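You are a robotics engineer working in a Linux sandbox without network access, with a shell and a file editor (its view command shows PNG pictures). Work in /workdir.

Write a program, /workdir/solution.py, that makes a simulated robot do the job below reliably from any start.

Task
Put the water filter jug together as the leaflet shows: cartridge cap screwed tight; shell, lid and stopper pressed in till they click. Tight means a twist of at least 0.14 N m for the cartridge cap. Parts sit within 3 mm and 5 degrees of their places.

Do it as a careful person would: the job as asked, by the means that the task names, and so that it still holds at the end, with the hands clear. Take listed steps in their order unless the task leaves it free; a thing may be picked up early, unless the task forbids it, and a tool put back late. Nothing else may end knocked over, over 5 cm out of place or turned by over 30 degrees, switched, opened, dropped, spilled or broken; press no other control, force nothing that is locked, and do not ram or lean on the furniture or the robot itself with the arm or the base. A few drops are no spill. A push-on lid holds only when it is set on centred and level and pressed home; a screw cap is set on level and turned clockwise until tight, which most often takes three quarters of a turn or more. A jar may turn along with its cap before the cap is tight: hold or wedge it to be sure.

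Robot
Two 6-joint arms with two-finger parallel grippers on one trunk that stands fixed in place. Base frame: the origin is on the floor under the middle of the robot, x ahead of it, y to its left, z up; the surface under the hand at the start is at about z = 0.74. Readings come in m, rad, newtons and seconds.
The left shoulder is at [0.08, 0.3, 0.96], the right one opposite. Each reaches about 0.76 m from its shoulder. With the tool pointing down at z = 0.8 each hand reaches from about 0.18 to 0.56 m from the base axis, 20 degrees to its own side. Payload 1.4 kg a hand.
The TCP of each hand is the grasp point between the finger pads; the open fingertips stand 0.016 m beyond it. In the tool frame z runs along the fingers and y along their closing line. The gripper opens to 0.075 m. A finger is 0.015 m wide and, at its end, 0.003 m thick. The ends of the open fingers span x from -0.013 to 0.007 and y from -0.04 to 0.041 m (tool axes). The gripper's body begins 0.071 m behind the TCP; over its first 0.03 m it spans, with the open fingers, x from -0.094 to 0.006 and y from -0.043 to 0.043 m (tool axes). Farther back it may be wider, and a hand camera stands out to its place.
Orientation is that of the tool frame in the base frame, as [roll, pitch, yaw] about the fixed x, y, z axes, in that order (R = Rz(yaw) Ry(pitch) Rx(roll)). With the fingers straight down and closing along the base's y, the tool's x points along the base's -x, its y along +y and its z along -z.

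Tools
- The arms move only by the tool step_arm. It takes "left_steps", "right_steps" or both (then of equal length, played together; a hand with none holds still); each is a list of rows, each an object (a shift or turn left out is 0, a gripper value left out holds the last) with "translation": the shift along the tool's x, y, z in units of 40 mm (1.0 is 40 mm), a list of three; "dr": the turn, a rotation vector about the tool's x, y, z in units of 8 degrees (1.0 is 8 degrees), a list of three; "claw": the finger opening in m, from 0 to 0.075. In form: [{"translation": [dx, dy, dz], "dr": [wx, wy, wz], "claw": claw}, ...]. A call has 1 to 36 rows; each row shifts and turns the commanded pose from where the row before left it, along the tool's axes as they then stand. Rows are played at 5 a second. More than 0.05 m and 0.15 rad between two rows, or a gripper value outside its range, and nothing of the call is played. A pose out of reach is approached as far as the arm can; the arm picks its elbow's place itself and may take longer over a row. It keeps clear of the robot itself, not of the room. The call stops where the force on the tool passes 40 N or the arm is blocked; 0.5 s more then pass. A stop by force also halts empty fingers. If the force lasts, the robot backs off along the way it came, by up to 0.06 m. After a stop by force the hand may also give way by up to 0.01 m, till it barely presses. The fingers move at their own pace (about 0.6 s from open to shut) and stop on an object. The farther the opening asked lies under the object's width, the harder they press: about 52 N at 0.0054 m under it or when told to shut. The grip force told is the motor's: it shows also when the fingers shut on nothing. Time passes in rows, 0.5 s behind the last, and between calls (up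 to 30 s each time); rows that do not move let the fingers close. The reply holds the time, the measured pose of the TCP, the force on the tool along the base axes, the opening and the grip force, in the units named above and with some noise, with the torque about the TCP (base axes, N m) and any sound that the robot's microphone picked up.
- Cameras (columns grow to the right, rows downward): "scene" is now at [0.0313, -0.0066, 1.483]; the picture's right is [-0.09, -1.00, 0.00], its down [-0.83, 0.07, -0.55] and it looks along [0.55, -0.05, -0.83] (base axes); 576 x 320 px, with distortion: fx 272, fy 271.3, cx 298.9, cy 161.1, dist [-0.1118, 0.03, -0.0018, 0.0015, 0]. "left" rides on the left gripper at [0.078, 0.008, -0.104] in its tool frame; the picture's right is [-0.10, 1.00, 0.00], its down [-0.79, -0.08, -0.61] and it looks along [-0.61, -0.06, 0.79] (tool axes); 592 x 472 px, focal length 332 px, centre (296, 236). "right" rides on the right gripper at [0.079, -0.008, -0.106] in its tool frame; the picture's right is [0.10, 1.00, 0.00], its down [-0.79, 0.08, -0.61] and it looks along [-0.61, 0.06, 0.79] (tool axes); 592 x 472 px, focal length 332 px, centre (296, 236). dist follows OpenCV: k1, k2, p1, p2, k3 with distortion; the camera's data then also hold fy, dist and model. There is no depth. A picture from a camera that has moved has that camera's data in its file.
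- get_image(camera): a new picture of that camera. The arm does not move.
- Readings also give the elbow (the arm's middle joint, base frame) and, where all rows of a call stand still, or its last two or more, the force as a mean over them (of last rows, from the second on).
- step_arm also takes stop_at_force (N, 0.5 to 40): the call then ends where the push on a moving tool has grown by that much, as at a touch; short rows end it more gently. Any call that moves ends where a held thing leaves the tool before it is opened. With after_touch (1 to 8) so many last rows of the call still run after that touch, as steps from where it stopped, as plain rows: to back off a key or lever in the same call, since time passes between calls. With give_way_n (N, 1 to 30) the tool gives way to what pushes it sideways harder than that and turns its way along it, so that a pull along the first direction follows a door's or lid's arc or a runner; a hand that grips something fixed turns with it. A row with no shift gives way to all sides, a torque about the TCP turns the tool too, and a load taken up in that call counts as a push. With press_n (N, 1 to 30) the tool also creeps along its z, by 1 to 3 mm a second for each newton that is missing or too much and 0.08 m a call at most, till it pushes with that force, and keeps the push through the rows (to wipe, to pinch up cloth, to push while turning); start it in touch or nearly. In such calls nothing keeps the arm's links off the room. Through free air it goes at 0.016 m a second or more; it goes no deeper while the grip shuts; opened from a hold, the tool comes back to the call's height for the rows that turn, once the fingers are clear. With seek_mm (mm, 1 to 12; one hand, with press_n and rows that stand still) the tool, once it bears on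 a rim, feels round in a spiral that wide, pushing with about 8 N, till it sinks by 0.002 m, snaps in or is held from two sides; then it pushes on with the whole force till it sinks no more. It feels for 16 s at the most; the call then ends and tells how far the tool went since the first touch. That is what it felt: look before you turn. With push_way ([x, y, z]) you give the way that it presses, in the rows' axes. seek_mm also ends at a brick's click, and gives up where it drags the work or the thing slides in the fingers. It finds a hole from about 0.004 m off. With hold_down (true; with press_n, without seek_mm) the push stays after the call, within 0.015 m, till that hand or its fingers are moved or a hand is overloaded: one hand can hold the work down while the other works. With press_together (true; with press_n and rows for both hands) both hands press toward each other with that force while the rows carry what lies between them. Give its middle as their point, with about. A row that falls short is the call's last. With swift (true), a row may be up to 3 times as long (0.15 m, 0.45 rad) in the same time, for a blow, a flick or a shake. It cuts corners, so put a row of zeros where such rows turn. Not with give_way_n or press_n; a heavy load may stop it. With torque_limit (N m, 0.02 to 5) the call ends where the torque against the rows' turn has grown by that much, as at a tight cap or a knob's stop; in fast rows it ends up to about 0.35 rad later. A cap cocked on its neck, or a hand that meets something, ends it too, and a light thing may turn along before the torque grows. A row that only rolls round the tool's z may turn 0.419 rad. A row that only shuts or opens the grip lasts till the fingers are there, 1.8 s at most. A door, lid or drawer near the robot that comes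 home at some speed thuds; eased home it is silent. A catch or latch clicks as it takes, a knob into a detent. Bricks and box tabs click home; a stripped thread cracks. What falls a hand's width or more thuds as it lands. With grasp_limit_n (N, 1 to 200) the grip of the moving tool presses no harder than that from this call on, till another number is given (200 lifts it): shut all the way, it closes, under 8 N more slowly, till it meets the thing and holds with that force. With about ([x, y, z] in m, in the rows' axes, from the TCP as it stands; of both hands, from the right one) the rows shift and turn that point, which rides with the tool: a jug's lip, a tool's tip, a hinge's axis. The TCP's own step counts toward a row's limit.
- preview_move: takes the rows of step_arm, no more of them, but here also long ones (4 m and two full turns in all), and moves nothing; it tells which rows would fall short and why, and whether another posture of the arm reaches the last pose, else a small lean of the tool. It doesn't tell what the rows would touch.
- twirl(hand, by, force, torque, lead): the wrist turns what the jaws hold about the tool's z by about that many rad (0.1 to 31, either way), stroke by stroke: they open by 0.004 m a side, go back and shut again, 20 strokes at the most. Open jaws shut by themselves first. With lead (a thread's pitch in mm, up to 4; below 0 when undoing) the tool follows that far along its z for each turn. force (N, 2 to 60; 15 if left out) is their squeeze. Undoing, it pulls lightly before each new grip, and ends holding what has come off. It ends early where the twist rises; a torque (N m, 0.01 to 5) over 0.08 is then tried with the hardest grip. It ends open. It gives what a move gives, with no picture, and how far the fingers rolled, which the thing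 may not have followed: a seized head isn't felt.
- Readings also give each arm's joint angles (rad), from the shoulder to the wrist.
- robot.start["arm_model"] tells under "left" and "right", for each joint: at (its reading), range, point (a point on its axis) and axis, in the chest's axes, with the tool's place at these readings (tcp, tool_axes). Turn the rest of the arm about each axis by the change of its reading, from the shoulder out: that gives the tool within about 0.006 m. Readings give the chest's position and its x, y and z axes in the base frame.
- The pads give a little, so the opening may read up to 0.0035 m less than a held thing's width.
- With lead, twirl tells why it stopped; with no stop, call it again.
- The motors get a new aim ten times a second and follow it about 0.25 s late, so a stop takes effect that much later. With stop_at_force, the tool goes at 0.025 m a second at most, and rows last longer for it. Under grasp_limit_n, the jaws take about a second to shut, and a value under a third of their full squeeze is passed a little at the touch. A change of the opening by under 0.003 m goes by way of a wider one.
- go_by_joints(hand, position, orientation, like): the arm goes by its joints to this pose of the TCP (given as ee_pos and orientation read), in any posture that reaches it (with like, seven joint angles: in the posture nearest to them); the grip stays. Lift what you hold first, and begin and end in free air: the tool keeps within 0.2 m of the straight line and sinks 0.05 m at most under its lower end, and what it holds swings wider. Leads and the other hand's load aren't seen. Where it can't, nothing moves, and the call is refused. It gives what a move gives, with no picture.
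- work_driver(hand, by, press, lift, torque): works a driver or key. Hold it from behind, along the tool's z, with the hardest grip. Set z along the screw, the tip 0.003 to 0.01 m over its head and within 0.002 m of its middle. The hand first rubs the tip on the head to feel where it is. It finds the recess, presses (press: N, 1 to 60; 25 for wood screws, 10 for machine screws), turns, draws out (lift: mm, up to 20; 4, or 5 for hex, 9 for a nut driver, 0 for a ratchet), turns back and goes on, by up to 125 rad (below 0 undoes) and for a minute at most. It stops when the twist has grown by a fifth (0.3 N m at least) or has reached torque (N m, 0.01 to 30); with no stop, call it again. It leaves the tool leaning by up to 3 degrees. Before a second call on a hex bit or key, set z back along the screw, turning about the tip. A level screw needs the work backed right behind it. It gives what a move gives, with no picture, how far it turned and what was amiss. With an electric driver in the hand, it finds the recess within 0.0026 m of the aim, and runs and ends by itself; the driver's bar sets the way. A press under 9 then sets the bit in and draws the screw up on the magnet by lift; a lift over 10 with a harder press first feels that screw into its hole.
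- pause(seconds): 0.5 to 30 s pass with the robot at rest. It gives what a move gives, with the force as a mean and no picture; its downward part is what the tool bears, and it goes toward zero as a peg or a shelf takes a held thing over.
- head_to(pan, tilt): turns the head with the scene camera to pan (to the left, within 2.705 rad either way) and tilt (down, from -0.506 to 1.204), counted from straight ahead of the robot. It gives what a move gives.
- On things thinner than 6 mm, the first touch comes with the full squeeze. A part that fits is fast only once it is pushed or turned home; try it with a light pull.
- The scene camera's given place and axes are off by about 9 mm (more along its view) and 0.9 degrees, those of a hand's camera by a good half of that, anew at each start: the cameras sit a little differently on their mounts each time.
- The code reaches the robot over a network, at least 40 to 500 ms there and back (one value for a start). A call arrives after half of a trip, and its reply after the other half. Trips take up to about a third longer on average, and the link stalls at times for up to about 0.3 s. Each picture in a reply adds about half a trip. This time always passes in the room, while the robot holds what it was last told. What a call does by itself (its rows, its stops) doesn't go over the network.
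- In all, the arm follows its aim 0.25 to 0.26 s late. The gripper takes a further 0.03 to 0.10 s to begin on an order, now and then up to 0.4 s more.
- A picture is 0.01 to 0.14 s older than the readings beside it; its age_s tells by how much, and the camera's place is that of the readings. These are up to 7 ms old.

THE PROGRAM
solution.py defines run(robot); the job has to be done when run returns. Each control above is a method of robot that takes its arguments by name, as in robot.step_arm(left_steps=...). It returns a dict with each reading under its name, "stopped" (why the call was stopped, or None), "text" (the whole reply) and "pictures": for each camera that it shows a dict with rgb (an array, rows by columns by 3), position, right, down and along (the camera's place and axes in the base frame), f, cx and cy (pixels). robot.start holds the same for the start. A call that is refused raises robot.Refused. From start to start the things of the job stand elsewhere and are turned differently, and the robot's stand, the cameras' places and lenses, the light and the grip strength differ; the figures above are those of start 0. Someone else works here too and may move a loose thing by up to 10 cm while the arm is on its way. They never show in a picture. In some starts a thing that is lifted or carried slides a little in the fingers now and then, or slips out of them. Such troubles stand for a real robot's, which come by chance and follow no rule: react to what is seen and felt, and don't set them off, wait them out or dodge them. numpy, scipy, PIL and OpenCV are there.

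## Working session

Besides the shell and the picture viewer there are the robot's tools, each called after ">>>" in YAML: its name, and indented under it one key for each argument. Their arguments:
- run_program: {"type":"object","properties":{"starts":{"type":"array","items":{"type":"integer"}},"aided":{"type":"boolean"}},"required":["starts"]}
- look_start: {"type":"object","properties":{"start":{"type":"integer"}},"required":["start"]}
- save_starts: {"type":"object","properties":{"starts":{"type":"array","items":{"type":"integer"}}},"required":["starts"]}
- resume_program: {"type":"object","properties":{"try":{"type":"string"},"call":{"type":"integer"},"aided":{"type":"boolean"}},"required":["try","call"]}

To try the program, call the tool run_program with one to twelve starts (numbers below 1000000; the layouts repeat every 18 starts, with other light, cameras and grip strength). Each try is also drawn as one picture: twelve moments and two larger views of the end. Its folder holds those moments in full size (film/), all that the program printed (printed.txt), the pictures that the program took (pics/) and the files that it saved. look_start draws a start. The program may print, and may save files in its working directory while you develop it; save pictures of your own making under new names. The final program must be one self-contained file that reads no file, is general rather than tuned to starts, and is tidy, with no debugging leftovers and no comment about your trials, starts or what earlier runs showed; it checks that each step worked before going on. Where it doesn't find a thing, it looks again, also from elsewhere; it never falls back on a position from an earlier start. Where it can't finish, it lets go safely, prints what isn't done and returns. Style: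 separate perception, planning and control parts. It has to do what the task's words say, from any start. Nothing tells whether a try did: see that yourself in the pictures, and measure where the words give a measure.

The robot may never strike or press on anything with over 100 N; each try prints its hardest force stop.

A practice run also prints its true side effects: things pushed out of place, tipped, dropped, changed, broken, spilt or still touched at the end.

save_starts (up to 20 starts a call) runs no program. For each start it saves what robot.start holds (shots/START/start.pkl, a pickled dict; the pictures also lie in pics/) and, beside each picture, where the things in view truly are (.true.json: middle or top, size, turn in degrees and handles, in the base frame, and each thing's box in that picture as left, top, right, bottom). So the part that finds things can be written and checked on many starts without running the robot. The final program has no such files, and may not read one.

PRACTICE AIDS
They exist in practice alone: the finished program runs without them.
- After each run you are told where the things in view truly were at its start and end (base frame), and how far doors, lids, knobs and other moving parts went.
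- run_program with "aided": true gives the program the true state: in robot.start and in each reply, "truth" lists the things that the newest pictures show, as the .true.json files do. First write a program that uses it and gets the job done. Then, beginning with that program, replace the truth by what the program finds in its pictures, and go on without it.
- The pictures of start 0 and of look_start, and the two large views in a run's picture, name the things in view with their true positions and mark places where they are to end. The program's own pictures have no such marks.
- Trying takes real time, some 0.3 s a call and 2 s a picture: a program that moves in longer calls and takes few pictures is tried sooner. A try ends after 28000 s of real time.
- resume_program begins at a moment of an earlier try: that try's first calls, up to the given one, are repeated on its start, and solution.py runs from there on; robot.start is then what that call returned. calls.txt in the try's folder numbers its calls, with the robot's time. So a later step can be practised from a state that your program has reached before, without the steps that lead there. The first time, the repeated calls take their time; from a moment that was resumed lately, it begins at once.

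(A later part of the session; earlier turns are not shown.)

```bash
cd /workdir; cat src/70_job.py
```

```text
# ======================================================================================
# Control: the job
# ======================================================================================

PANS = (0.05, 0.45, -0.35)
FIRM_PUSH = 26  # N
TIGHT = 0.14  # N m
TURN_BIT = 20 * DEG
CENTRED = {LID: 1.3 * MM, STOPPER: 2.2 * MM}  # how near the jug's axis the tank is to be seen once these are on
ATTEMPTS = 6


def parking(hand):
    yaw = 70 * DEG * SIDES[hand]
    return Pose(tool_axes(yaw, 10 * DEG), arm_base(hand) + 0.3 * heading(yaw) + 0.05 * UP)


class Job:
    def __init__(self, robot):
        self.link = Link(robot)
        self.arms = {hand: Arm(self.link, hand) for hand in SIDES}
        self.scene = self.planner = None
        self.head_error = np.zeros(3)  # from where the head's camera is said to be to where it is
        self.viewpoints = {part: [] for part in PARTS}  # from where each part has been looked for
        self.done = []

    # ---------------------------------------------------------------- getting about

    def travel(self, arm, goal, opening=None):
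        other = next(other for other in self.arms.values() if other is not arm)
        if goal.gap(parking(arm.hand))[0] > 0.01:
            self.park(other)
        centres, sizes, _ = self.planner.arm_balls(other.hand, joints_at(other.hand, other.pose)[None], other.opening)
        route = self.planner.path(arm.hand, arm.aim, goal, max(arm.opening, opening or 0), arm.held, (centres[0], sizes))
        if route is None:
            raise Trouble("there is no clear way for the arm")
        arm.follow(route, opening)

    def park(self, arm):
        if arm.pose.gap(parking(arm.hand))[0] > 0.03:
            self.travel(arm, parking(arm.hand))

    def withdraw(self, arm):
        """Takes the strain off an arm, lets go of what it should not lift, and raises it."""
        if arm.held and not arm.has(arm.held.grip):
            lost = arm.held.moved(arm.pose)
            if norm(flat(lost.centre - self.scene.jug.foot)) > TANK.radius + lost.shape.radius / 2:
                self.scene.loose[lost.shape] = self.scene.lying(lost.shape, lost.centre, UP)
            self.let_go(arm)
        if arm.pose.gap(parking(arm.hand))[0] < 0.03:
            return
        arm.play([arm.pose])
        if not arm.held or arm.held.shape in self.scene.inserted:
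            self.let_go(arm)
        arm.back_off(0.09 * UP)

    # ---------------------------------------------------------------- looking

    def unfold(self):
        """Finds how the cameras sit on the hands, and swings the arms out of the head's view."""
        for arm in self.arms.values():
            match = arm.calibrate()
            start, end = joints_at(arm.hand, arm.aim), joints_at(arm.hand, parking(arm.hand))
            arm.follow([start, np.r_[start[0], end[1:]], end])
            if match < 0.7:
                arm.calibrate()

    def get_bearings(self):
        self.head_error = np.zeros(3)
        self.scene = self.find_board()
        self.planner = Planner(self.scene)
        self.survey()
        self.register()

    def overview(self, pan):
        for arm in self.arms.values():
            self.park(arm)
        self.link.call("head_to", pan=pan, tilt=1.02)
        picture = self.link.picture("scene")
        return Survey(View(picture, camera_of(picture).shifted(self.head_error), zoom=2))

    def find_board(self):
        for pan in PANS:
            survey = self.overview(pan)
            found, camera = survey.board(), survey.view.camera
            if found and abs(found[1] / BOARD_SIZE[1] - 1) < 0.08:
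                self.head_error = (camera.p[2] - BOARD_Z) * (BOARD_SIZE[1] / found[1] - 1) * UP
                survey.view.camera = camera.shifted(self.head_error)
                return Scene(survey.board()[0], survey.view.camera.p)
        raise Trouble("the board is not to be seen")

    def survey(self, wanted=None):
        """Sees from the head where the jug and the loose parts are by now; turns it if the jug or a wanted part is missing."""
        taken = self.scene.inserted + [arm.held.shape for arm in self.arms.values() if arm.held]
        taken += [part for part, body in self.scene.loose.items() if on_jug(body)]
        for pan in PANS:
            survey = self.overview(pan)
            match, jug = survey.jug(self.scene)
            if match > 0.3:
                self.scene.jug = jug
            survey.update(self.scene, [part for part in PARTS if part not in taken])
            if match > 0.3 and wanted in (None, *self.scene.loose):
                return

    def look_at(self, body, avoid, **wishes):
        hand, pose = self.planner.viewpoint(body, avoid=avoid, **wishes)
        avoid.append(pose)
        self.travel(self.arms[hand], pose, MAX_OPENING)
        return self.arms[hand].look()

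    def register(self):
        """Shifts what the head has seen to where the hands find the jug."""
        tried, shifts = [], []
        for hand in 2 * list(SIDES):
            view, tool = self.look_at(self.scene.jug, tried, hands=[hand], distance=0.22)
            match, (jug, *_) = locate(view, self.scene.jug.pieces(), self.scene.bodies([JUG]), 0.045, 0.05)
            if match > 0.35:
                shifts.append(flat(Fix(tool, jug).origin - self.scene.jug.foot))
            if len(shifts) == 2:
                break
        if not shifts:
            raise Trouble("the jug is not to be seen")
        self.scene.shift(np.mean(shifts, axis=0))
        self.head_error += np.mean(shifts, axis=0)

    def search(self, part):
        """Finds a patch that may be the part: from the head, or else with the hands all over the table."""
        self.survey(part)
        for x, y in ((0.13, 0), (0.13, 0.3), (0.13, -0.3), (-0.1, -0.3), (-0.12, 0), (-0.1, 0.3)):
            if part not in self.scene.loose:
                spot = self.scene.lying(part, self.scene.board.apply([x, y, 0]), UP)
                Survey(self.look_at(spot, [], distance=0.3)[0]).update(self.scene, [part])
        if part not in self.scene.loose:
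            raise Trouble(f"the {part.name} is not to be seen")
        return self.scene.loose[part]

    def examine(self, part):
        """Finds a part, and makes sure with a close look what it is and how it lies."""
        if part in self.scene.loose and on_jug(self.scene.loose[part]):
            return
        self.scene.ruled_out.clear()
        for _ in range(5):
            guess = self.search(part)
            for _ in range(2):
                match, body = recognise(self.look_at(guess, self.viewpoints[part])[0], self.scene, guess)
                if match > SEEN:
                    break
            del self.scene.loose[part]
            if match > SEEN:
                self.scene.loose[body.shape] = self.scene.settled(body, guess)
            if part in self.scene.loose:
                return
            self.scene.ruled_out.append((part, guess.centre))
        raise Trouble(f"the {part.name} is not to be found")

    def examine_jug(self, part):
        """Finds out whether a part is in its place, or lies astray on the jug."""
        was_in, tried = part in self.scene.inserted, []
        if was_in:
            self.scene.inserted.remove(part)
        self.scene.loose[part] = self.scene.seated(part, part.mouth)
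        for _ in range(2 + was_in):
            match, body = recognise_on_jug(self.look_at(self.scene.loose[part], tried, lean=15 * DEG)[0], self.scene, part)
            if match > SEEN:
                break
        del self.scene.loose[part]
        if match > SEEN and self.scene.in_place(body):
            self.scene.inserted.append(part)
        elif match > SEEN:
            self.scene.loose[part] = body

    def check_held(self, arm, view, tool, others=()):
        """Sees how the part lies in the fingers by now."""
        part, expected = arm.held.shape, [arm.held.moved(tool)]
        if not arm.has(arm.held.grip):
            raise Trouble(f"the {part.name} is not in the hand")
        if len(outline(view, expected, others)[0]) > 0.5 * len(outline(view, expected)[0]):
            match, (body,) = locate(view, expected, others, 0.008)
            if match > 0.3:
                arm.held = body.moved(tool.inverse())

    def take_fix(self, arm, fix=None, sight=None):
        """Looks at the jug and what is in it, and at the part in the hand."""
        view, tool = sight or arm.look()
        guess = fix or Fix(tool, self.scene.seated(TANK))
        bodies = [guess.expected(tool, Body(part, part.seat * UP)) for part in self.scene.inserted]
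        jug = guess.expected(tool, Jug(-TANK_OVER_JUG * UP, UP, self.scene.jug.handle))
        hosts = [body for body in bodies if body.shape in (TANK, LID)] or jug.pieces()
        others = [body for body in bodies if body not in hosts]
        if arm.held:
            self.check_held(arm, view, tool, bodies)
            others.append(arm.held.moved(tool))
        for radius in (0.006, 0.025) if fix else (0.025,):
            match, (host, *_) = locate(view, hosts, others, radius, 2.5 * radius)
            found = Fix(tool, host if bodies else Body(TANK, host.at(TANK_OVER_JUG), host.axis))
            if match > 0.35 and (bodies or norm(found.origin - guess.origin) < radius + 0.015 * (not fix)):
                return found
            if fix and not bodies:  # the tank in the hand hides the jug
                return fix
        raise Trouble("the jug is not where it was")

    def check_seat(self, arm, part, leeway):
        """Makes sure that a part sits level, and no more than the leeway over its seat."""
        view, tool = arm.look()
        fix = self.take_fix(arm, sight=(view, tool))
        if part in (TANK, LID, BLOCK):  # the fix has found the first two; the screen's height will tell of the block
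            return
        tank, *others = (fix.expected(tool, Body(other, other.seat * UP)) for other in self.scene.inserted if other is not part)
        match, height, tilt = seat_of(view, tank, part, [tank, *others])
        if match < 0.3 or abs(height - part.seat) > leeway or tilt > 6 * DEG:
            raise Trouble(f"the {part.name} does not sit in its place")

    # ---------------------------------------------------------------- taking and leaving

    def take(self, arm, held, pose):
        part = held.shape
        body, others = held.moved(pose), self.scene.bodies([part])
        self.travel(arm, pose.shifted(0.045 * backing(pose.R)), opening_at(held, body))
        for standoff, radius in ((0.022, 0.03), (0.0, 0.008)):
            view, tool = arm.look()
            match, (body,) = locate(view, [body], others, radius)
            if match < SEEN:
                raise Trouble(f"the {part.name} is not where it was")
            goal = carrying(pose, held, body)
            arm.reach(goal.shifted(standoff * backing(goal.R)), 1.2 * MM + standoff / 10)
        arm.grip(0)
        if not arm.has(held.grip):
            raise Trouble(f"the fingers missed the {part.name}")
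        arm.held = held
        del self.scene.loose[part]
        arm.back_off(0.04 * UP)
        self.check_held(arm, *arm.look(), others)

    def put_down(self, arm, place):
        (pose,) = least_awkward([self.planner.on_table(arm.hand, arm.held, place)])
        body = as_planned(arm.held).moved(pose)
        self.travel(arm, pose.shifted(0.04 * UP))
        self.check_held(arm, *arm.look())
        pose = carrying(pose, arm.held, body)
        arm.reach(pose.shifted(0.014 * UP), 2 * MM)
        arm.lower(pose.shifted(-0.014 * UP), arm.held.centre)
        self.scene.loose[place.shape] = place
        self.let_go(arm, body.grip.opening)
        arm.back_off(0.045 * backing(pose.R))

    def let_go(self, arm, opening=None):
        arm.held = None
        arm.play([arm.aim.shifted(max(0.0, arm.pose.p[2] - arm.aim.p[2]) * UP)])
        arm.grip(opening or min(MAX_OPENING, arm.opening + 0.011))

    def fetch(self, part):
        """Gets a part into a hand, in a grasp with which it can be fitted. Gives that arm."""
        for _ in range(5):
            self.examine(part)
            hand, held, pose, stops = self.planner.picking(self.scene.loose[part])
            arm = self.arms[hand]
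            self.planner.failed.append((hand, pose))
            self.take(arm, held, pose)
            self.planner.failed.pop()
            stop = self.planner.next_stop(hand, arm.held, stops)
            if stop is None:
                return arm
            self.put_down(arm, stop)
        raise Trouble(f"the {part.name} can't be brought upright")

    # ---------------------------------------------------------------- fitting

    def hover(self, arm, pose):
        """Brings the held part over the jug. The tank would hide the jug, so the arm comes in from the side, looking."""
        aside = 0.14 * arm.held.foot[1] / TANK.grips[0].wall / norm(flat(pose.p - arm_base(arm.hand)))
        self.travel(arm, pose.turned(rot_z(aside), arm_base(arm.hand)))
        fix, height = None, arm.held.shape.release + headroom(arm.held.shape)[2]
        for share in (0.5, 0) if arm.held.shape is TANK else (0,):
            fix = self.take_fix(arm, fix)
            arm.line(fix.pose_for(pose, arm.held, height).turned(rot_z(share * aside), arm_base(arm.hand)))
        return fix

    def enter(self, arm, near, fix):
        """Lets the held part down through or over the rim. If it bears on the rim, tries again a little aside."""
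        part = arm.held.shape
        ahead = unit(flat(-near.R[:, 0]))
        for forward, sideways in 1.4 * MM * np.array([(0, 0), (0, 0), (-1, 0), (1, 0), (0, 1), (0, -1), (-2, 0), (2, 0)]):
            def goal(height):
                return fix.pose_for(near, arm.held, height).shifted(forward * ahead + sideways * np.cross(UP, ahead)), arm.held.foot

            arm.reach(goal(part.mouth + 0.009)[0], 1.5 * MM, arm.held.foot, 0.008)
            fix = self.take_fix(arm, fix)
            arm.reach(goal(part.mouth + 0.007)[0], 1.5 * MM, arm.held.foot, 0.008)
            arm.lower(*goal(part.mouth + 0.003))
            arm.steady(*goal(part.mouth + 0.003))
            if arm.lower(*goal(part.mouth - 0.005)):
                arm.lower(*goal(part.release - MM), 6 * MM)
            if arm.miss(*goal(min((part.mouth + part.release) / 2, part.release + 0.006)))[2] > 0:
                return
        raise Trouble(f"the {part.name} does not go in")

    def insert(self, arm):
        part = arm.held.shape
        (near,) = least_awkward([self.planner.at_jug(arm.hand, arm.held)])
        if part in CLICKING:
            self.link.clicks_due = 1
        self.enter(arm, near, self.hover(arm, near.shifted(headroom(part))))
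        self.scene.inserted.append(part)
        if part in (LID, STOPPER):
            arm.bear_down(arm.held.top, FIRM_PUSH)
        self.let_go(arm)
        arm.back_off(headroom(part))
        self.check_seat(arm, part, 7 * MM if part is CAP else 4 * MM)

    def press(self, part, force):
        """Pushes on a part with the fingertips till it clicks."""
        hand, touching, near = self.planner.pressing(part, force)
        arm = self.arms[hand]
        self.travel(arm, near.shifted(0.06 * UP), part.press)
        fix = self.take_fix(arm)
        arm.reach(fix.pose_for(near, touching, part.seat + 0.012), 1.5 * MM, touching.top)
        fix = self.take_fix(arm, fix)
        arm.lower(fix.pose_for(near, touching, part.seat - 0.003), touching.top)
        arm.bear_down(touching.top, force)
        arm.back_off(0.06 * UP)
        self.check_seat(arm, part, 3 * MM)

    def clasp(self, arm, held, near, fix=None):
        """Shuts the fingers on a part that is in the jug."""
        part = held.shape
        if fix is None:
            self.travel(arm, near.shifted(headroom(part)), held.grip.width + 0.012)
            fix = self.take_fix(arm)
            arm.reach(fix.pose_for(near, held, part.release + part.height - held.grip.height + 0.008), 1.5 * MM)
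        arm.reach(fix.pose_for(near, held, (part.seat + part.release) / 2), 2 * MM)
        fix = self.take_fix(arm, fix)
        arm.settle(fix.pose_for(near, held, (part.seat + part.release) / 2))
        arm.grip(0)
        if not arm.has(held.grip):
            raise Trouble(f"the fingers missed the {part.name}")
        return fix

    def stroke(self, arm, held, span, torques):
        """Turns the clasped cap bit by bit, and notes the torque after each bit. Pushing down keeps the tank and
        the jug from turning along. Gives the angle at which the cap came to a stop, or None."""
        start = arm.pose
        for _ in range(round(span / TURN_BIT)):
            strained = sum(torque > TIGHT for torque in torques[-3:])
            if strained == 3:
                break
            if arm.twist(held.centre, TURN_BIT, 16 + 5 * strained, 1.8 * TIGHT):
                return start.gap(arm.pose)[1]
            torques.append(arm.torque[2])
        return None

    def screw(self):
        """Turns the cap stroke by stroke till it stops and, gripped anew, goes no farther, or takes the jug along."""
        hand, held, first, span = self.planner.turning(CAP)
        arm, fix, torques, stop = self.arms[hand], None, [0.0], None
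        for _ in range(6 + int(4 * np.pi / span)):
            fix = self.clasp(arm, held, first, fix)
            earlier, stop = stop, self.stroke(arm, held, span, torques)
            arm.line(arm.pose, 0.02)
            self.let_go(arm)
            if stop is not None:
                arm.aim = arm.pose
            if min(torques[-3:]) > TIGHT or (None not in (earlier, stop) and stop < 12 * DEG):
                arm.back_off(headroom(CAP))
                return self.check_seat(arm, CAP, 2 * MM)
        raise Trouble("the cartridge cap does not get tight")

    def measure_tank(self):
        """How far the tank sits off the jug's axis. Each hand looks from its side, and sees best across its sight."""
        weights, total, tried = 1e-3 * np.eye(3), np.zeros(3), []
        stack = [self.scene.seated(part) for part in self.scene.inserted if part in (TANK, *CLICKING)]
        for hand in SIDES:
            for _ in range(2):
                view, _ = self.look_at(self.scene.jug, tried, hands=[hand], lean=30 * DEG, distance=0.21)
                match, offset = tank_offset(view, stack, self.scene.jug.handle)
                if match > 0.33:
                    sight = unit(flat(stack[0].foot - view.camera.p))
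                    weight = np.eye(3) - 0.7 * np.outer(sight, sight)
                    weights, total = weights + weight, total + weight @ offset
                    break
        if not total.any():
            raise Trouble("the jug's wall is not to be seen")
        return np.linalg.solve(weights, total)

    def centre_tank(self, tolerance):
        """The tank has some play in the jug: slides it to the middle by the lid's neck."""
        for attempt in range(5):
            offset = self.measure_tank()
            if norm(offset) < max(tolerance, 0.6 * MM * attempt):
                return
            hand, held, near, span = self.planner.turning(LID)
            arm = self.arms[hand]
            fix = self.clasp(arm, held, near.turned(rot_z(-span / 2), self.scene.jug.foot))
            pulled = flat(fix.place_of(arm.pose, held).top) @ np.outer(*2 * [arm.pose.R[:, 1]])  # by the fingers as they shut
            at_ease, shift = arm.aim, -0.85 * offset - pulled
            arm.steady(arm.pose.shifted(shift), held.top, tries=10)
            arm.glide([at_ease.shifted(shift)])
            self.let_go(arm)
            arm.back_off(headroom(LID) + 0.015 * UP)
        raise Trouble("the tank does not stay in the middle of the jug")

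    def latch(self, part):
        """Presses on a part while a click is due. One that sits in its place and stays silent is noted."""
        if part.press is None:
            return
        for force in (FIRM_PUSH, FIRM_PUSH + 8):
            if self.link.clicks_due:
                self.press(part, force)
        if self.link.clicks_due:
            self.link.clicks_due = 0
            print(f"Not certain: the {part.name} sits in its place, but no click was heard.")

    # ---------------------------------------------------------------- the whole job

    def fit(self, part):
        if part not in self.scene.inserted:
            self.insert(self.fetch(part))
        if part is CAP:
            self.screw()
        self.latch(part)
        if part in CENTRED:
            self.centre_tank(CENTRED[part])
            self.latch(part)

    def free_hands(self):
        """Takes both hands away from the work, and sets down what they hold."""
        for arm in self.arms.values():
            self.withdraw(arm)
        for arm in self.arms.values():
            if arm.held:
                self.put_down(arm, self.planner.laying_aside(arm.hand, arm.held))
            self.park(arm)

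    def recover(self):
        """Frees the hands after a step that failed, and finds out what has become of the jug and the next part."""
        self.free_hands()
        part = next((part for part in PARTS if part not in self.done), None)
        on_table = part in self.scene.loose and not on_jug(self.scene.loose[part])
        self.survey()
        if part and not on_table:
            self.examine_jug(part)

    def persevere(self, step, *arguments):
        for attempt in range(ATTEMPTS):
            try:
                if attempt and self.scene:
                    self.recover()
                return step(*arguments)
            except Trouble:
                if attempt == ATTEMPTS - 1:
                    raise

    def finish(self):
        """Leaves both hands empty and clear. What can't be carried to a free place is let down where it is."""
        for attempt in range(4):
            try:
                for arm in self.arms.values():
                    if arm.held and attempt > 1:
                        arm.lower(arm.pose.shifted((TABLE_Z - arm.pose.p[2]) * UP), arm.held.centre)
                        self.let_go(arm)
                return self.free_hands()
            except Trouble as trouble:
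                print(f"The hands are not clear yet ({trouble}).")

    def run(self):
        try:
            self.unfold()
            self.persevere(self.get_bearings)
            for part in PARTS:
                self.persevere(self.fit, part)
                self.done.append(part)
        except Trouble as trouble:
            missing = ", ".join(f"the {part.name}" for part in PARTS if part not in self.done)
            print(f"Not done: {missing} ({trouble}).")
        if self.scene:
            self.finish()


def run(robot):
    Job(robot).run()
```

```bash
cd /workdir; cat src/20_vision.py src/30_scene.py
```

```text
# ======================================================================================
# Perception: fitting outlines to pictures
# ======================================================================================

PAINT = {"white": (200, 202, 200), "blue": (55, 105, 185), "black": (40, 40, 42)}
GROUND_PAINT = (125.0, 95.0, 60.0)
GLASS_STEP = (-1.3, 0.0, 1.3)  # a wall of the jug makes things bluer; a step longer than 1 lets fainter edges count
# One finger's outline as its hand's camera sees it, in tool axes, y counted from the pad.
FINGER = MM * np.array([(3.2, 25.2, -60.2), (5.6, 23.3, -49.4), (5.5, 7.5, -11.4), (5.3, 2.6, 16.3),
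                        (3.9, 0.3, 16.8), (-8.6, -0.4, 12.9), (-55.4, 2.5, -40.2)])


def sample(image, xy):
    """Bilinear look-up of an image at pixel positions of shape (n, m, 2)."""
    xy = xy.astype(np.float32)
    return cv2.remap(image, xy[..., 0], xy[..., 1], cv2.INTER_LINEAR, borderMode=cv2.BORDER_REPLICATE)


def ramp(value, low, high):
    return np.clip((value - low) / (high - low), 0, 1)


def camera_of(picture):
    axes = np.c_[picture["right"], picture["down"], picture["along"]]
    return Pose(Rotation.from_matrix(axes).as_matrix(), picture["position"])


def finger_outlines(opening):
    return [(FINGER + [0, opening / 2, 0]) * [1, side, 1] for side in (1, -1)]


class View:
    """A picture freed of distortion, with its camera's frame."""

    def __init__(self, picture, camera=None, zoom=1):
        self.camera = camera or camera_of(picture)
        self.f = zoom * float(picture["f"])
        self.middle = zoom * np.array([picture["cx"], picture["cy"]]) - 0.5
        self.rgb = np.asarray(picture["rgb"], np.float32)
        if "dist" in picture:
            lens = np.array([[picture["f"], 0, picture["cx"] - 0.5], [0, picture["fy"], picture["cy"] - 0.5], [0, 0, 1]])
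            ideal = np.array([[self.f, 0, self.middle[0]], [0, self.f, self.middle[1]], [0, 0, 1]])
            size = (zoom * self.rgb.shape[1], zoom * self.rgb.shape[0])
            maps = cv2.initUndistortRectifyMap(lens, np.array(picture["dist"], float), None, ideal, size, cv2.CV_32FC1)
            self.rgb = cv2.remap(self.rgb, *maps, cv2.INTER_CUBIC, borderMode=cv2.BORDER_REPLICATE).clip(0, 255)
        elif zoom != 1:
            self.rgb = cv2.resize(self.rgb, None, fx=zoom, fy=zoom, interpolation=cv2.INTER_CUBIC).clip(0, 255)
        self.smooth = cv2.GaussianBlur(self.rgb, (0, 0), 0.6)
        self.brightness = np.median(self.rgb[::8, ::8].mean(2)) + 10
        self.gx = cv2.Scharr(self.smooth, -1, 1, 0) / 32
        self.gy = cv2.Scharr(self.smooth, -1, 0, 1) / 32
        self.free = np.zeros(self.rgb.shape[:2], np.uint8)
        self.free[3:-3, 3:-3] = 1
        self._coarse = None

    def project(self, points):
        local = (np.asarray(points) - self.camera.p) @ self.camera.R
        return self.middle + self.f * local[..., :2] / np.maximum(local[..., 2:], 0.005)

    def rays(self, pixels):
        xy = (np.asarray(pixels, float) - self.middle) / self.f
        return np.concatenate([xy, np.ones_like(xy[..., :1])], -1) @ self.camera.R.T

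    def on_level(self, pixels, z):
        """The points at height z that these pixels show."""
        rays = self.rays(pixels)
        return self.camera.p + rays * (z - self.camera.p[2]) / np.minimum(rays[..., 2:], -1e-3)

    def shows(self, pixels):
        x, y = np.rint(pixels).astype(int).T
        return self.free[np.clip(y, 0, len(self.free) - 1), np.clip(x, 0, self.free.shape[1] - 1)] > 0

    def overlap(self, a, b):
        """Whether two bodies may overlap in the picture."""
        sights = [body.centre - self.camera.p for body in (a, b)]
        sizes = [np.hypot(body.shape.radius, body.shape.height / 2) / norm(sight) for body, sight in zip((a, b), sights)]
        return angle_between(*sights) < np.arcsin(np.minimum(sizes, 1)).sum()

    def cover(self, points, margin=3):
        """Leaves out the area that a polygon in space hides."""
        polygon = [np.rint(self.project(points)).astype(np.int32)]
        cv2.fillPoly(self.free, polygon, 0)
        cv2.polylines(self.free, polygon, True, 0, 2 * margin + 1)

    def cover_gripper(self, tool, opening):
        for finger in finger_outlines(opening):
            self.cover(tool.apply(finger))
        self.cover(tool.apply([(5 * MM, y, z) for y, z in ((-0.1, -0.057), (0.1, -0.057), (0.1, -0.1), (-0.1, -0.1))]))

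    def normals(self, points, tangents):
        along = unit(self.project(points + 1e-4 * tangents) - self.project(points))
        return along[:, ::-1] * [1, -1]

    def slopes(self, points, normals):
        """How far each point's image moves along its normal, per metre that the point moves."""
        local = (points - self.camera.p) @ self.camera.R
        depth = local[:, 2:]
        return (self.f / depth * np.c_[normals, -(normals * local[:, :2] / depth).sum(1)]) @ self.camera.R.T

    def paint(self, pixels, bodies):
        """The colours that the bodies, lit from above, should have at these pixels."""
        rays = self.rays(pixels)
        depth, colour = np.full(len(rays), np.inf), np.tile(GROUND_PAINT, (len(rays), 1))
        for body in bodies:
            t, normal = body.cast(self.camera.p, rays)
            nearer = t < depth
            depth[nearer] = t[nearer]
            colour[nearer] = (0.6 + 0.4 * normal[nearer, 2:]) * PAINT[body.shape.colour]
        return colour

    def edges(self, pixels, normals, contrast, reach):
        """For each outline point: how far along its normal the best fitting edge lies, and how clear it is."""
        steps = np.arange(-2 * reach - 1, 2 * reach + 1.01, 0.5)
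        xy = pixels[:, None] + steps[:, None] * normals[:, None]
        gx, gy = sample(self.gx, xy), sample(self.gy, xy)
        nx, ny = normals.T[:, :, None, None].astype(np.float32)
        crossing, along = gx * nx + gy * ny, gx * ny - gy * nx
        size = np.sqrt(np.einsum("ijk,ijk->ij", crossing, crossing))
        level = 1.2 + 0.02 * sample(self.smooth, xy[:, ::3]).mean(axis=(1, 2))[:, None]
        level /= np.linalg.norm(contrast, axis=1, keepdims=True).clip(1)
        clear = np.maximum(size - 1.5 * np.sqrt(np.einsum("ijk,ijk->ij", along, along)), 0) / level
        clear = clear ** 2 / (1 + clear ** 2) * (0.8 + 0.2 * np.tanh(clear / 6))
        clear *= np.einsum("ijk,ik->ij", crossing, contrast.astype(np.float32)) >= -0.1 * size
        before, here, after = size[:, :-2], size[:, 1:-1], size[:, 2:]
        clear = clear[:, 1:-1] * ((here >= before) & (here > after))
        offset = steps[1:-1] + 0.25 * np.clip((after - before) / np.maximum(2 * here - before - after, 1e-6), -1, 1)
        pick = np.arange(len(pixels)), (clear * np.exp(-0.5 * (offset / reach) ** 2)).argmax(1)
        return offset[pick], clear[pick]

    def coarse(self):
        """Colour gradients at half size, scaled by the brightness around them, in a blank frame."""
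        if self._coarse is None:
            small = cv2.pyrDown(self.rgb)
            scale = self.free[::2, ::2, None] / (48 + cv2.blur(small.mean(2), (7, 7))[..., None])
            self._coarse = [np.pad(scale * cv2.Scharr(small, -1, *d), ((80, 80), (80, 80), (0, 0))) for d in ((1, 0), (0, 1))]
        return self._coarse


def outline(view, bodies, others=(), pitch=3.0):
    """The visible edge points of bodies, their tangents, and the colour step expected across each."""
    eye = view.camera.p
    solid = [b for b in (*bodies, *others) if b.shape.colour in PAINT]
    pieces = []
    for body in bodies:
        points, tangents, outward = body.lines(eye, pitch * norm(body.centre - eye) / view.f)
        near = [other for other in solid if view.overlap(body, other)]
        seen = view.shows(view.project(points))
        for other in near:
            seen[seen] = other.crossings(eye, points[seen] + 0.15 * MM * outward[seen] - eye).min((0, 2)) > 1
        points, tangents = points[seen], tangents[seen]
        pixels, normals = view.project(points), view.normals(points, tangents)
        if body.shape.colour in PAINT:
            before, after = np.split(view.paint(np.vstack([pixels - 0.5 * normals, pixels + 0.5 * normals]), near), 2)
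            pieces.append((points, tangents, unit(after - before) * (np.linalg.norm(after - before, axis=1)[:, None] > 18)))
        else:
            before, after = (np.isfinite(body.crossings(eye, view.rays(pixels + s * normals))).sum((0, 2)) for s in (-0.5, 0.5))
            edge = before != after
            pieces.append((points[edge], tangents[edge], np.outer(np.sign(after - before)[edge], GLASS_STEP)))
    return [np.vstack(column) for column in zip(*pieces)]


def robust_step(jacobian, offset, clear, reach, stiffness, so_far):
    """One step of a reweighted least-squares fit to edges under a prior. Also gives each point's agreement."""
    step = np.zeros(len(so_far))
    for _ in range(4):
        weighted = jacobian.T * (clear / (1 + ((offset - jacobian @ step) / (0.5 * reach)) ** 2) ** 1.5)
        step = np.linalg.solve(weighted @ jacobian + stiffness, weighted @ offset - stiffness @ so_far)
    return step, clear * np.exp(-0.5 * ((offset - jacobian @ step) / 0.8) ** 2)


def refine(view, bodies, others=(), reaches=(4, 3, 2, 1.5, 1, 1), place_sd=0.03, axis_sd=0.1):
    """Moves bodies as one until their outline lies on the picture's edges. Gives the match, 0 to 1, and them."""
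    pivot, total, match, moved = bodies[0].centre, np.zeros(6), 0.0, list(bodies)
    stiffness = 4 * np.diag(np.r_[np.ones(3) * place_sd, np.ones(3) * axis_sd] ** -2)
    for reach in reaches:
        points, tangents, contrast = outline(view, moved, others)
        if len(points) < 15:
            return 0.0, moved
        normals = view.normals(points, tangents)
        offset, clear = view.edges(view.project(points), normals, contrast, reach)
        slope = view.slopes(points, normals)
        jacobian = np.c_[slope, np.cross(points - moved[0].centre, slope)]
        step, agreement = robust_step(jacobian, offset, clear, reach, stiffness, total)
        total += step
        moved = [b.moved(Pose().turned(rot(total[3:]), pivot).shifted(total[:3])) for b in bodies]
        match = float(agreement.sum() / (len(agreement) + 5))
    return match, moved


def slide(view, bodies, others, window, count=3):
    """Slides the bodies' outline over a window of the picture. Gives the best scores with the bodies moved there."""
    points, tangents, contrast = outline(view, bodies, others, 5.0)
    if len(points) < 12:
        return []
    keep = slice(None, None, 1 + len(points) // 160)
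    cells = np.rint(view.project(points[keep]) / 2).astype(int) + 80
    normals = view.normals(points[keep], tangents[keep])
    half = int(np.clip(window / 2, 2, 78))
    score = np.zeros((2 * half + 1, 2 * half + 1), np.float32)
    for (x, y), (nx, ny), step in zip(cells, normals.astype(np.float32), contrast[keep].astype(np.float32)):
        gx, gy = (g[y - half:y + half + 1, x - half:x + half + 1] for g in view.coarse())
        crossing, along = gx * nx + gy * ny, gx * ny - gy * nx
        size = np.einsum("ijk,ijk->ij", crossing, crossing)
        score += (crossing @ step >= 0) * size / (1 / max(1, step @ step) + size + 6 * np.einsum("ijk,ijk->ij", along, along))
    ys, xs = np.nonzero(score >= cv2.dilate(score, np.ones((5, 5))))
    eye, centre, found = view.camera.p, bodies[0].centre, []
    for i in np.argsort(-score[ys, xs])[:count]:
        ray = view.rays(view.project(centre) + 2.0 * np.array([xs[i] - half, ys[i] - half]))
        shift = ray * ((centre - eye) @ view.camera.R[:, 2]) + eye - centre
        found.append((float(score[ys[i], xs[i]]) / (len(cells) + 3), [b.shifted(shift) for b in bodies]))
    return found


def best_first(scored):
    return sorted(scored, key=lambda entry: -entry[0])


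def likeness(view, bodies, others):
    """1 if the picture has the first body's colour where that body should show, and down to a half if it hasn't."""
    body, eye = bodies[0], view.camera.p
    middle, rim = view.project(body.centre), view.project(body.rims()[::5])
    pixels = np.vstack([middle + share * (rim - middle) for share in (0.4, 0.85)])
    rays = view.rays(pixels)
    depth = body.cast(eye, rays)[0]
    seen = view.shows(pixels) & np.isfinite(depth)
    for other in (*bodies[1:], *others):
        if other.shape.colour in PAINT and view.overlap(body, other):
            seen &= other.cast(eye, rays)[0] > depth
    if seen.sum() < 5:
        return 1.0
    colours = sample(view.smooth, pixels[None, seen])[0] + 10
    blueness, light = np.median(colours[:, 2] / colours[:, 0]), np.median(colours.mean(1)) / view.brightness
    alike = {"white": ramp(blueness, 0.62, 0.76) * ramp(blueness, 1.7, 1.35) * ramp(light, 0.4, 0.6),
             "blue": ramp(blueness, 1.0, 1.25), "black": ramp(light, 1.2, 0.9)}
    return 0.5 + 0.5 * float(alike.get(body.shape.colour, 1))


def locate(view, bodies, others=(), radius=0.015, axis_sd=0.1):
    """Finds bodies, as one, within a radius of where they are expected. Gives the match and them."""
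    def ranked(fits):
        return best_first((score * (likeness(view, moved, others) if radius > 0.01 else 1), moved) for score, moved in fits)

    sight = bodies[0].centre - view.camera.p
    steps = int(np.clip(radius / (0.03 * norm(sight)), 1, 4))
    trials = []
    for depth in np.linspace(-0.8, 0.8, 2 * steps + 1) * radius:
        trials += slide(view, [b.shifted(unit(sight) * depth) for b in bodies], others, view.f * radius / norm(sight))
    starts = [bodies] + [moved for _, moved in ranked(trials)[:4]]
    _, found = ranked(refine(view, start, others, axis_sd=axis_sd) for start in starts)[0]
    return ranked([refine(view, found, others, (1.5, 1, 1), axis_sd=axis_sd)])[0]


def calibrate_mount(shots, stated):
    """Where a hand's camera truly sits in the tool frame, from (picture, opening) pairs that show the fingers."""
    views = [View(picture) for picture, _ in shots]
    models = []
    for _, opening in shots:
        rows = [(a + s * (b - a), side * unit(b - a))
                for side, finger in zip((1, -1), finger_outlines(opening))
                for a, b, count in zip(finger, finger[1:], (6, 24, 10, 2, 5, 24))
                for s in (np.arange(count) + 1.5) / (count + 2)]
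        models.append([np.array(column) for column in zip(*rows)])
    stiffness = np.diag([0.004 ** -2] * 3 + [0.006 ** -2] * 3)

    def fit(error, reaches):
        for reach in reaches:
            terms = []
            for view, (points, tangents) in zip(views, models):
                view.camera = Pose(rot(error[3:]) @ stated.R, stated.p + error[:3])
                pixels, normals = view.project(points), view.normals(points, tangents)
                offset, clear = view.edges(pixels, normals, np.full((len(points), 3), -0.58), reach)
                slope = view.slopes(points, normals)
                terms.append((-np.c_[slope, np.cross(points - view.camera.p, slope)], offset, clear * view.shows(pixels)))
            step, agreement = robust_step(*map(np.concatenate, zip(*terms)), reach, stiffness, error)
            error = error + step
        return float(agreement.mean()), error

    starts = [np.r_[stated.R @ shift, 0, 0, 0] for shift in 0.008 * np.vstack([np.zeros(3), np.eye(3), -np.eye(3)])]
    _, error = best_first(fit(start, (12, 10, 8, 6, 4, 3, 2)) for start in starts)[0]
    match, error = fit(error, (2, 1.5, 1, 1, 1))
    return match, Pose(rot(error[3:]) @ stated.R, stated.p + error[:3])


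# ======================================================================================
# Perception: what is known of the table
# ======================================================================================

SHOULDER_PLATE = (np.array([0.04, 0, 0.8]), np.array([0.28, 0.86, 0.19]))
HEAD_MAST = (np.array([0, 0, 1.2]), np.array([0.1, 0.1, 0.7]))
BACKDROP = 0.22  # from the board's middle to the leaflet and the baskets, which lean away
SEEN = 0.42  # the least match at which a part counts as found


def on_jug(body):
    return body.centre[2] > BOARD_Z + 0.11


class Scene:
    """The board, the jug on it, the parts that lie about and those that are in the jug, in the base frame."""

    def __init__(self, board, eye):
        self.board = board  # the middle of its upper face
        self.eye = eye  # the place of the head's camera
        self.jug = Jug(board.p, UP, -board.R[:, 1])
        self.loose, self.inserted = {}, []
        self.ruled_out = []  # parts, each with a spot where a close look did not find it

    def shift(self, by):
        self.board, self.eye, self.jug = self.board.shifted(by), self.eye + by, self.jug.shifted(by)
        self.loose = {part: body.shifted(by) for part, body in self.loose.items()}

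    def seated(self, part, height=None):
        """A part on the jug's axis: at its seat, or at another height over the tank's underside."""
        return Body(part, self.jug.at(TANK_OVER_JUG + (part.seat if height is None else height)))

    def bodies(self, ignore=()):
        everything = [self.jug, *self.loose.values(), *map(self.seated, self.inserted)]
        return [body for body in everything if body.shape not in ignore]

    def beside_board(self, points):
        """How far points are from the board, seen from above; below zero over it."""
        return box_distance(self.board.inverse().apply(points)[..., :2], 0, BOARD_SIZE[:2])

    def distance(self, points, ignore=(), ground=True):
        """How far points are from the nearest thing."""
        local = self.board.inverse().apply(points)
        distances = [box_distance(points, *SHOULDER_PLATE), box_distance(points, *HEAD_MAST),
                     0.9 * (BACKDROP - local[:, 0] + 0.45 * local[:, 2])]
        if ground:
            distances += [points[:, 2] - TABLE_Z, box_distance(local, -BOARD_SIZE[2] / 2 * UP, BOARD_SIZE)]
        return np.min(distances + [body.distance(points) for body in self.bodies(ignore)], axis=0)

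    def may_hold(self, part, spot):
        """Whether a part could lie at a spot on the table."""
        x, y, _ = self.board.inverse().apply(spot)
        return (-0.21 < x < BACKDROP and abs(y) < 0.58 and norm(flat(spot - self.jug.foot)) > 0.05 + 0.7 * part.radius
                and all(other is not part or norm(flat(spot - place)) > 0.025 for other, place in self.ruled_out))

    def lying(self, part, spot, axis):
        """A part with its middle over a spot: at rest on the board, or else touching the table."""
        body = centred(part, flat(spot), axis)
        at_rest = np.abs(part.rests - body.tilt).min() < DEG
        on_board = self.beside_board(spot) < (0.4 if at_rest else -1) * part.radius
        return body.shifted(((BOARD_Z if on_board else TABLE_Z) - body.extent()[0]) * UP)

    def settled(self, body, guess):
        """A body that a hand has seen, freed of that hand's errors: at rest, and in the line in which the head saw it.
        One that lies on something else stays as it was seen."""
        rest = min(body.shape.rests, key=lambda tilt: abs(tilt - body.tilt))
        axis = tilted(rest, bearing(body.axis)) if abs(rest - body.tilt) < 6 * DEG else body.axis
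        grounded = self.lying(body.shape, body.centre, axis)
        if self.distance(grounded.rims(), [body.shape], ground=False).min() < 0 and body.foot[2] > grounded.foot[2] + 0.008:
            return body
        if norm(flat(body.centre - guess.centre)) > 0.025:
            return grounded
        body, sight = self.lying(body.shape, guess.centre, axis), guess.centre - self.eye
        return body.shifted(flat(sight) * (body.centre - guess.centre)[2] / sight[2])

    def in_place(self, body):
        """Whether a part is where it is to be let go in the jug, or lower."""
        part, seat = body.shape, self.seated(body.shape)
        return (norm(flat(body.centre - seat.centre)) < 6 * MM and body.tilt < 6 * DEG
                and body.foot[2] - seat.foot[2] < min(part.release - part.seat, 0.012) + 4 * MM)

    def likely_axes(self, part, spot):
        """The ways in which a part tends to lie at a spot: upright, propped on the board's edge, or on its side."""
        axes = [UP]
        if abs(self.beside_board(spot)) < part.radius + 0.02:
            outward = [self.beside_board(spot + step) - self.beside_board(spot - step) for step in 0.005 * np.eye(3)]
            steepest = np.arctan(1.3 * BOARD_SIZE[2] / part.radius)
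            axes += [tilted(share * steepest, bearing(outward)) for share in (0.55, 0.95)]
        for tilt in part.rests[1:]:
            axes += [tilted(tilt, azimuth) for azimuth in np.arange(0, 360 if tilt < 3 else 1, 20) * DEG]
        return axes

    def free_spots(self, part, margin, apart=0.07):
        """Spots on the board, or on the table next to it, with a margin of room around the part."""
        grid = np.array([(x, y, 0.02) for x in np.arange(-0.15, 0.081, 0.01) for y in np.arange(-0.46, 0.461, 0.02)])
        spots = self.board.apply(grid)
        room = np.minimum(self.distance(spots, [part], ground=False), np.linalg.norm(spots - self.jug.foot, axis=1) - JUG.radius)
        spare = np.minimum(room - margin, np.abs(self.beside_board(spots)) - margin / 8) - part.radius
        chosen = []
        for i in np.argsort(-spare):
            if spare[i] > 0 and all(norm(spots[i] - other) > apart for other in chosen):
                chosen.append(spots[i])
        return chosen


def fits_from(view, starts, others, radius, count):
    """Slides each of several bodies over the picture, and fits the most promising. Gives their matches and them."""
    trials = []
    for body in starts:
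        for score, (moved,) in slide(view, [body], others, view.f * radius / norm(body.centre - view.camera.p), 1):
            trials.append((score * likeness(view, [moved], others), moved))
    fits = [locate(view, [start], others, 0.014, 0.2) for _, start in best_first(trials)[:count]]
    return [(match, turned_over(body) if body.shape is BLOCK and body.axis[2] < 0 else body) for match, (body,) in fits]


def mistaken(view, body):
    """Whether the screen's disc shows no holes, or the stopper's shows some."""
    if body.shape not in (SCREEN, STOPPER) or angle_between(body.axis, view.camera.p - body.centre) > 65 * DEG:
        return False
    (e1, e2), (turn, radius) = across(body.axis), np.linspace((0, 0.011), (6 * np.pi, 0.018), 120).T[:, :, None]
    level = body.shape.corners[body.shape.corners[:, 0] > 0.02, 1].max()
    grey = sample(view.smooth, view.project(body.at(level) + radius * (np.cos(turn) * e1 + np.sin(turn) * e2))[None])[0].mean(1)
    return (np.percentile(np.abs(np.diff(grey)), 70) > 0.07 * grey.mean()) != (body.shape is SCREEN)


def merit(view, match, body, others):
    """How much of the picture a body explains: a plain outline may match as well as a rich one, but tells less."""
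    return (match - 0.33 - 0.03 * body.tilt - 0.1 * mistaken(view, body)) * len(outline(view, [body], others)[0])


def most_telling(view, fits, others):
    return max(fits, key=lambda fit: (fit[0] > SEEN, merit(view, *fit, others)), default=(0.0, None))


def recognise(view, scene, guess, radius=0.035):
    """Finds what lies where a part is thought to be: that part or one like it in a likely way, or else that part
    in any way. Gives the match and the body."""
    others, fits = scene.bodies([guess.shape]), []
    for part in PARTS:
        if part.colour == guess.shape.colour and abs(part.radius - guess.shape.radius) < 0.01 and part not in scene.inserted:
            starts = [scene.lying(part, guess.centre, axis) for axis in [guess.axis] + scene.likely_axes(part, guess.centre)]
            for upright, count in ((True, 2), (False, 4)):
                fits += fits_from(view, [body for body in starts if (body.tilt < 55 * DEG) == upright], others, radius, count)
    if most_telling(view, fits, others)[0] < SEEN + 0.1:
        starts = [scene.lying(guess.shape, guess.centre, axis).shifted(rise * UP)
                  for axis in directions(18 * DEG) for rise in (0, 0.02)]
        fits += fits_from(view, starts, scene.bodies(scene.loose), radius, 10)
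    return most_telling(view, fits, others)


def recognise_on_jug(view, scene, part):
    """Finds a part that lies in any way on the jug or in it. Gives the match and the body."""
    stack = [scene.seated(other) for other in scene.inserted] or scene.jug.pieces()
    match, (host, *_) = locate(view, stack, (), 0.03, 0.06)
    if match > 0.2:
        view.camera = view.camera.turned(swing(host.axis, UP), host.foot).shifted(stack[0].foot - host.foot)
    low, high = scene.seated(part).centre, scene.seated(part, max(part.mouth, TANK.height) + 0.01).centre
    centres, fits = np.linspace(low, high, 2 + int(norm(high - low) / 0.018)), []
    for axes in ([UP], directions(22 * DEG)):
        fits += fits_from(view, [centred(part, centre, axis) for centre in centres for axis in axes], stack, 0.05, 6)
    return most_telling(view, fits, stack)


def seat_of(view, tank, part, others):
    """Finds a part on the axis of the tank. Gives the match, its height over the tank's underside and its tilt there."""
    starts = [Body(part, tank.at(part.seat + rise), tank.axis) for rise in np.arange(-2, 13, 2) * MM]
    match, (body,) = best_first(refine(view, [start], others, (3, 2, 1.5, 1), (5e-5, 5e-5, 0.01), 0.05) for start in starts)[0]
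    return match, float((body.foot - tank.foot) @ tank.axis), angle_between(body.axis, tank.axis)


def tank_offset(view, stack, handle):
    """Finds the tank with what is on it, and the jug's wall below. Gives the match and the tank's offset from the jug's axis."""
    _, stack = locate(view, stack, (), 0.035, 0.05)
    sight = unit(flat(stack[0].foot - view.camera.p))
    shifts = [MM * (farther * sight + higher * UP) for farther in (-8, 0, 8) for higher in (-3, 0, 3)]
    found, stack = best_first(refine(view, [b.shifted(shift) for b in stack], (), (6, 4, 3, 2, 1.5, 1, 1)) for shift in shifts)[0]
    tank = stack[0]
    jug = Jug(tank.at(-TANK_OVER_JUG), tank.axis, handle)
    starts = [jug] + [jug.shifted(3 * MM * heading(azimuth)) for azimuth in np.arange(8) * np.pi / 4]
    match, (jug,) = best_first(refine(view, [start], stack, (2, 1.5, 1, 1), (0.005, 0.005, 1e-5), 1e-3) for start in starts)[0]
    return min(found, match), flat(tank.at(TANK.mouth) - jug.top)


class Fix:
    """Where the fitted tank's underside is for one arm, from a look by its hand. The readings misjudge how
    the hand leans, and the upright tank shows by how much."""

    def __init__(self, tool, tank):
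        level = swing(tank.axis, UP)
        self.origin = tool.p + level @ (tank.foot - tool.p)
        self.skew = Pose(tool.R.T @ level @ tool.R)

    def expected(self, tool, body):
        """A body counted from the tank's underside, as the hand's camera should find it."""
        return body.shifted(self.origin).moved(tool @ (tool @ self.skew).inverse())

    def place_of(self, tool, held):
        """A part given in the tool frame, counted from the tank's underside."""
        return held.moved(tool @ self.skew).shifted(-self.origin)

    def pose_for(self, near, held, height):
        """The tool pose that puts a held part upright at a height on the tank's axis."""
        return carrying(near @ self.skew, held, Body(held.shape, self.origin + height * UP)) @ self.skew.inverse()
```

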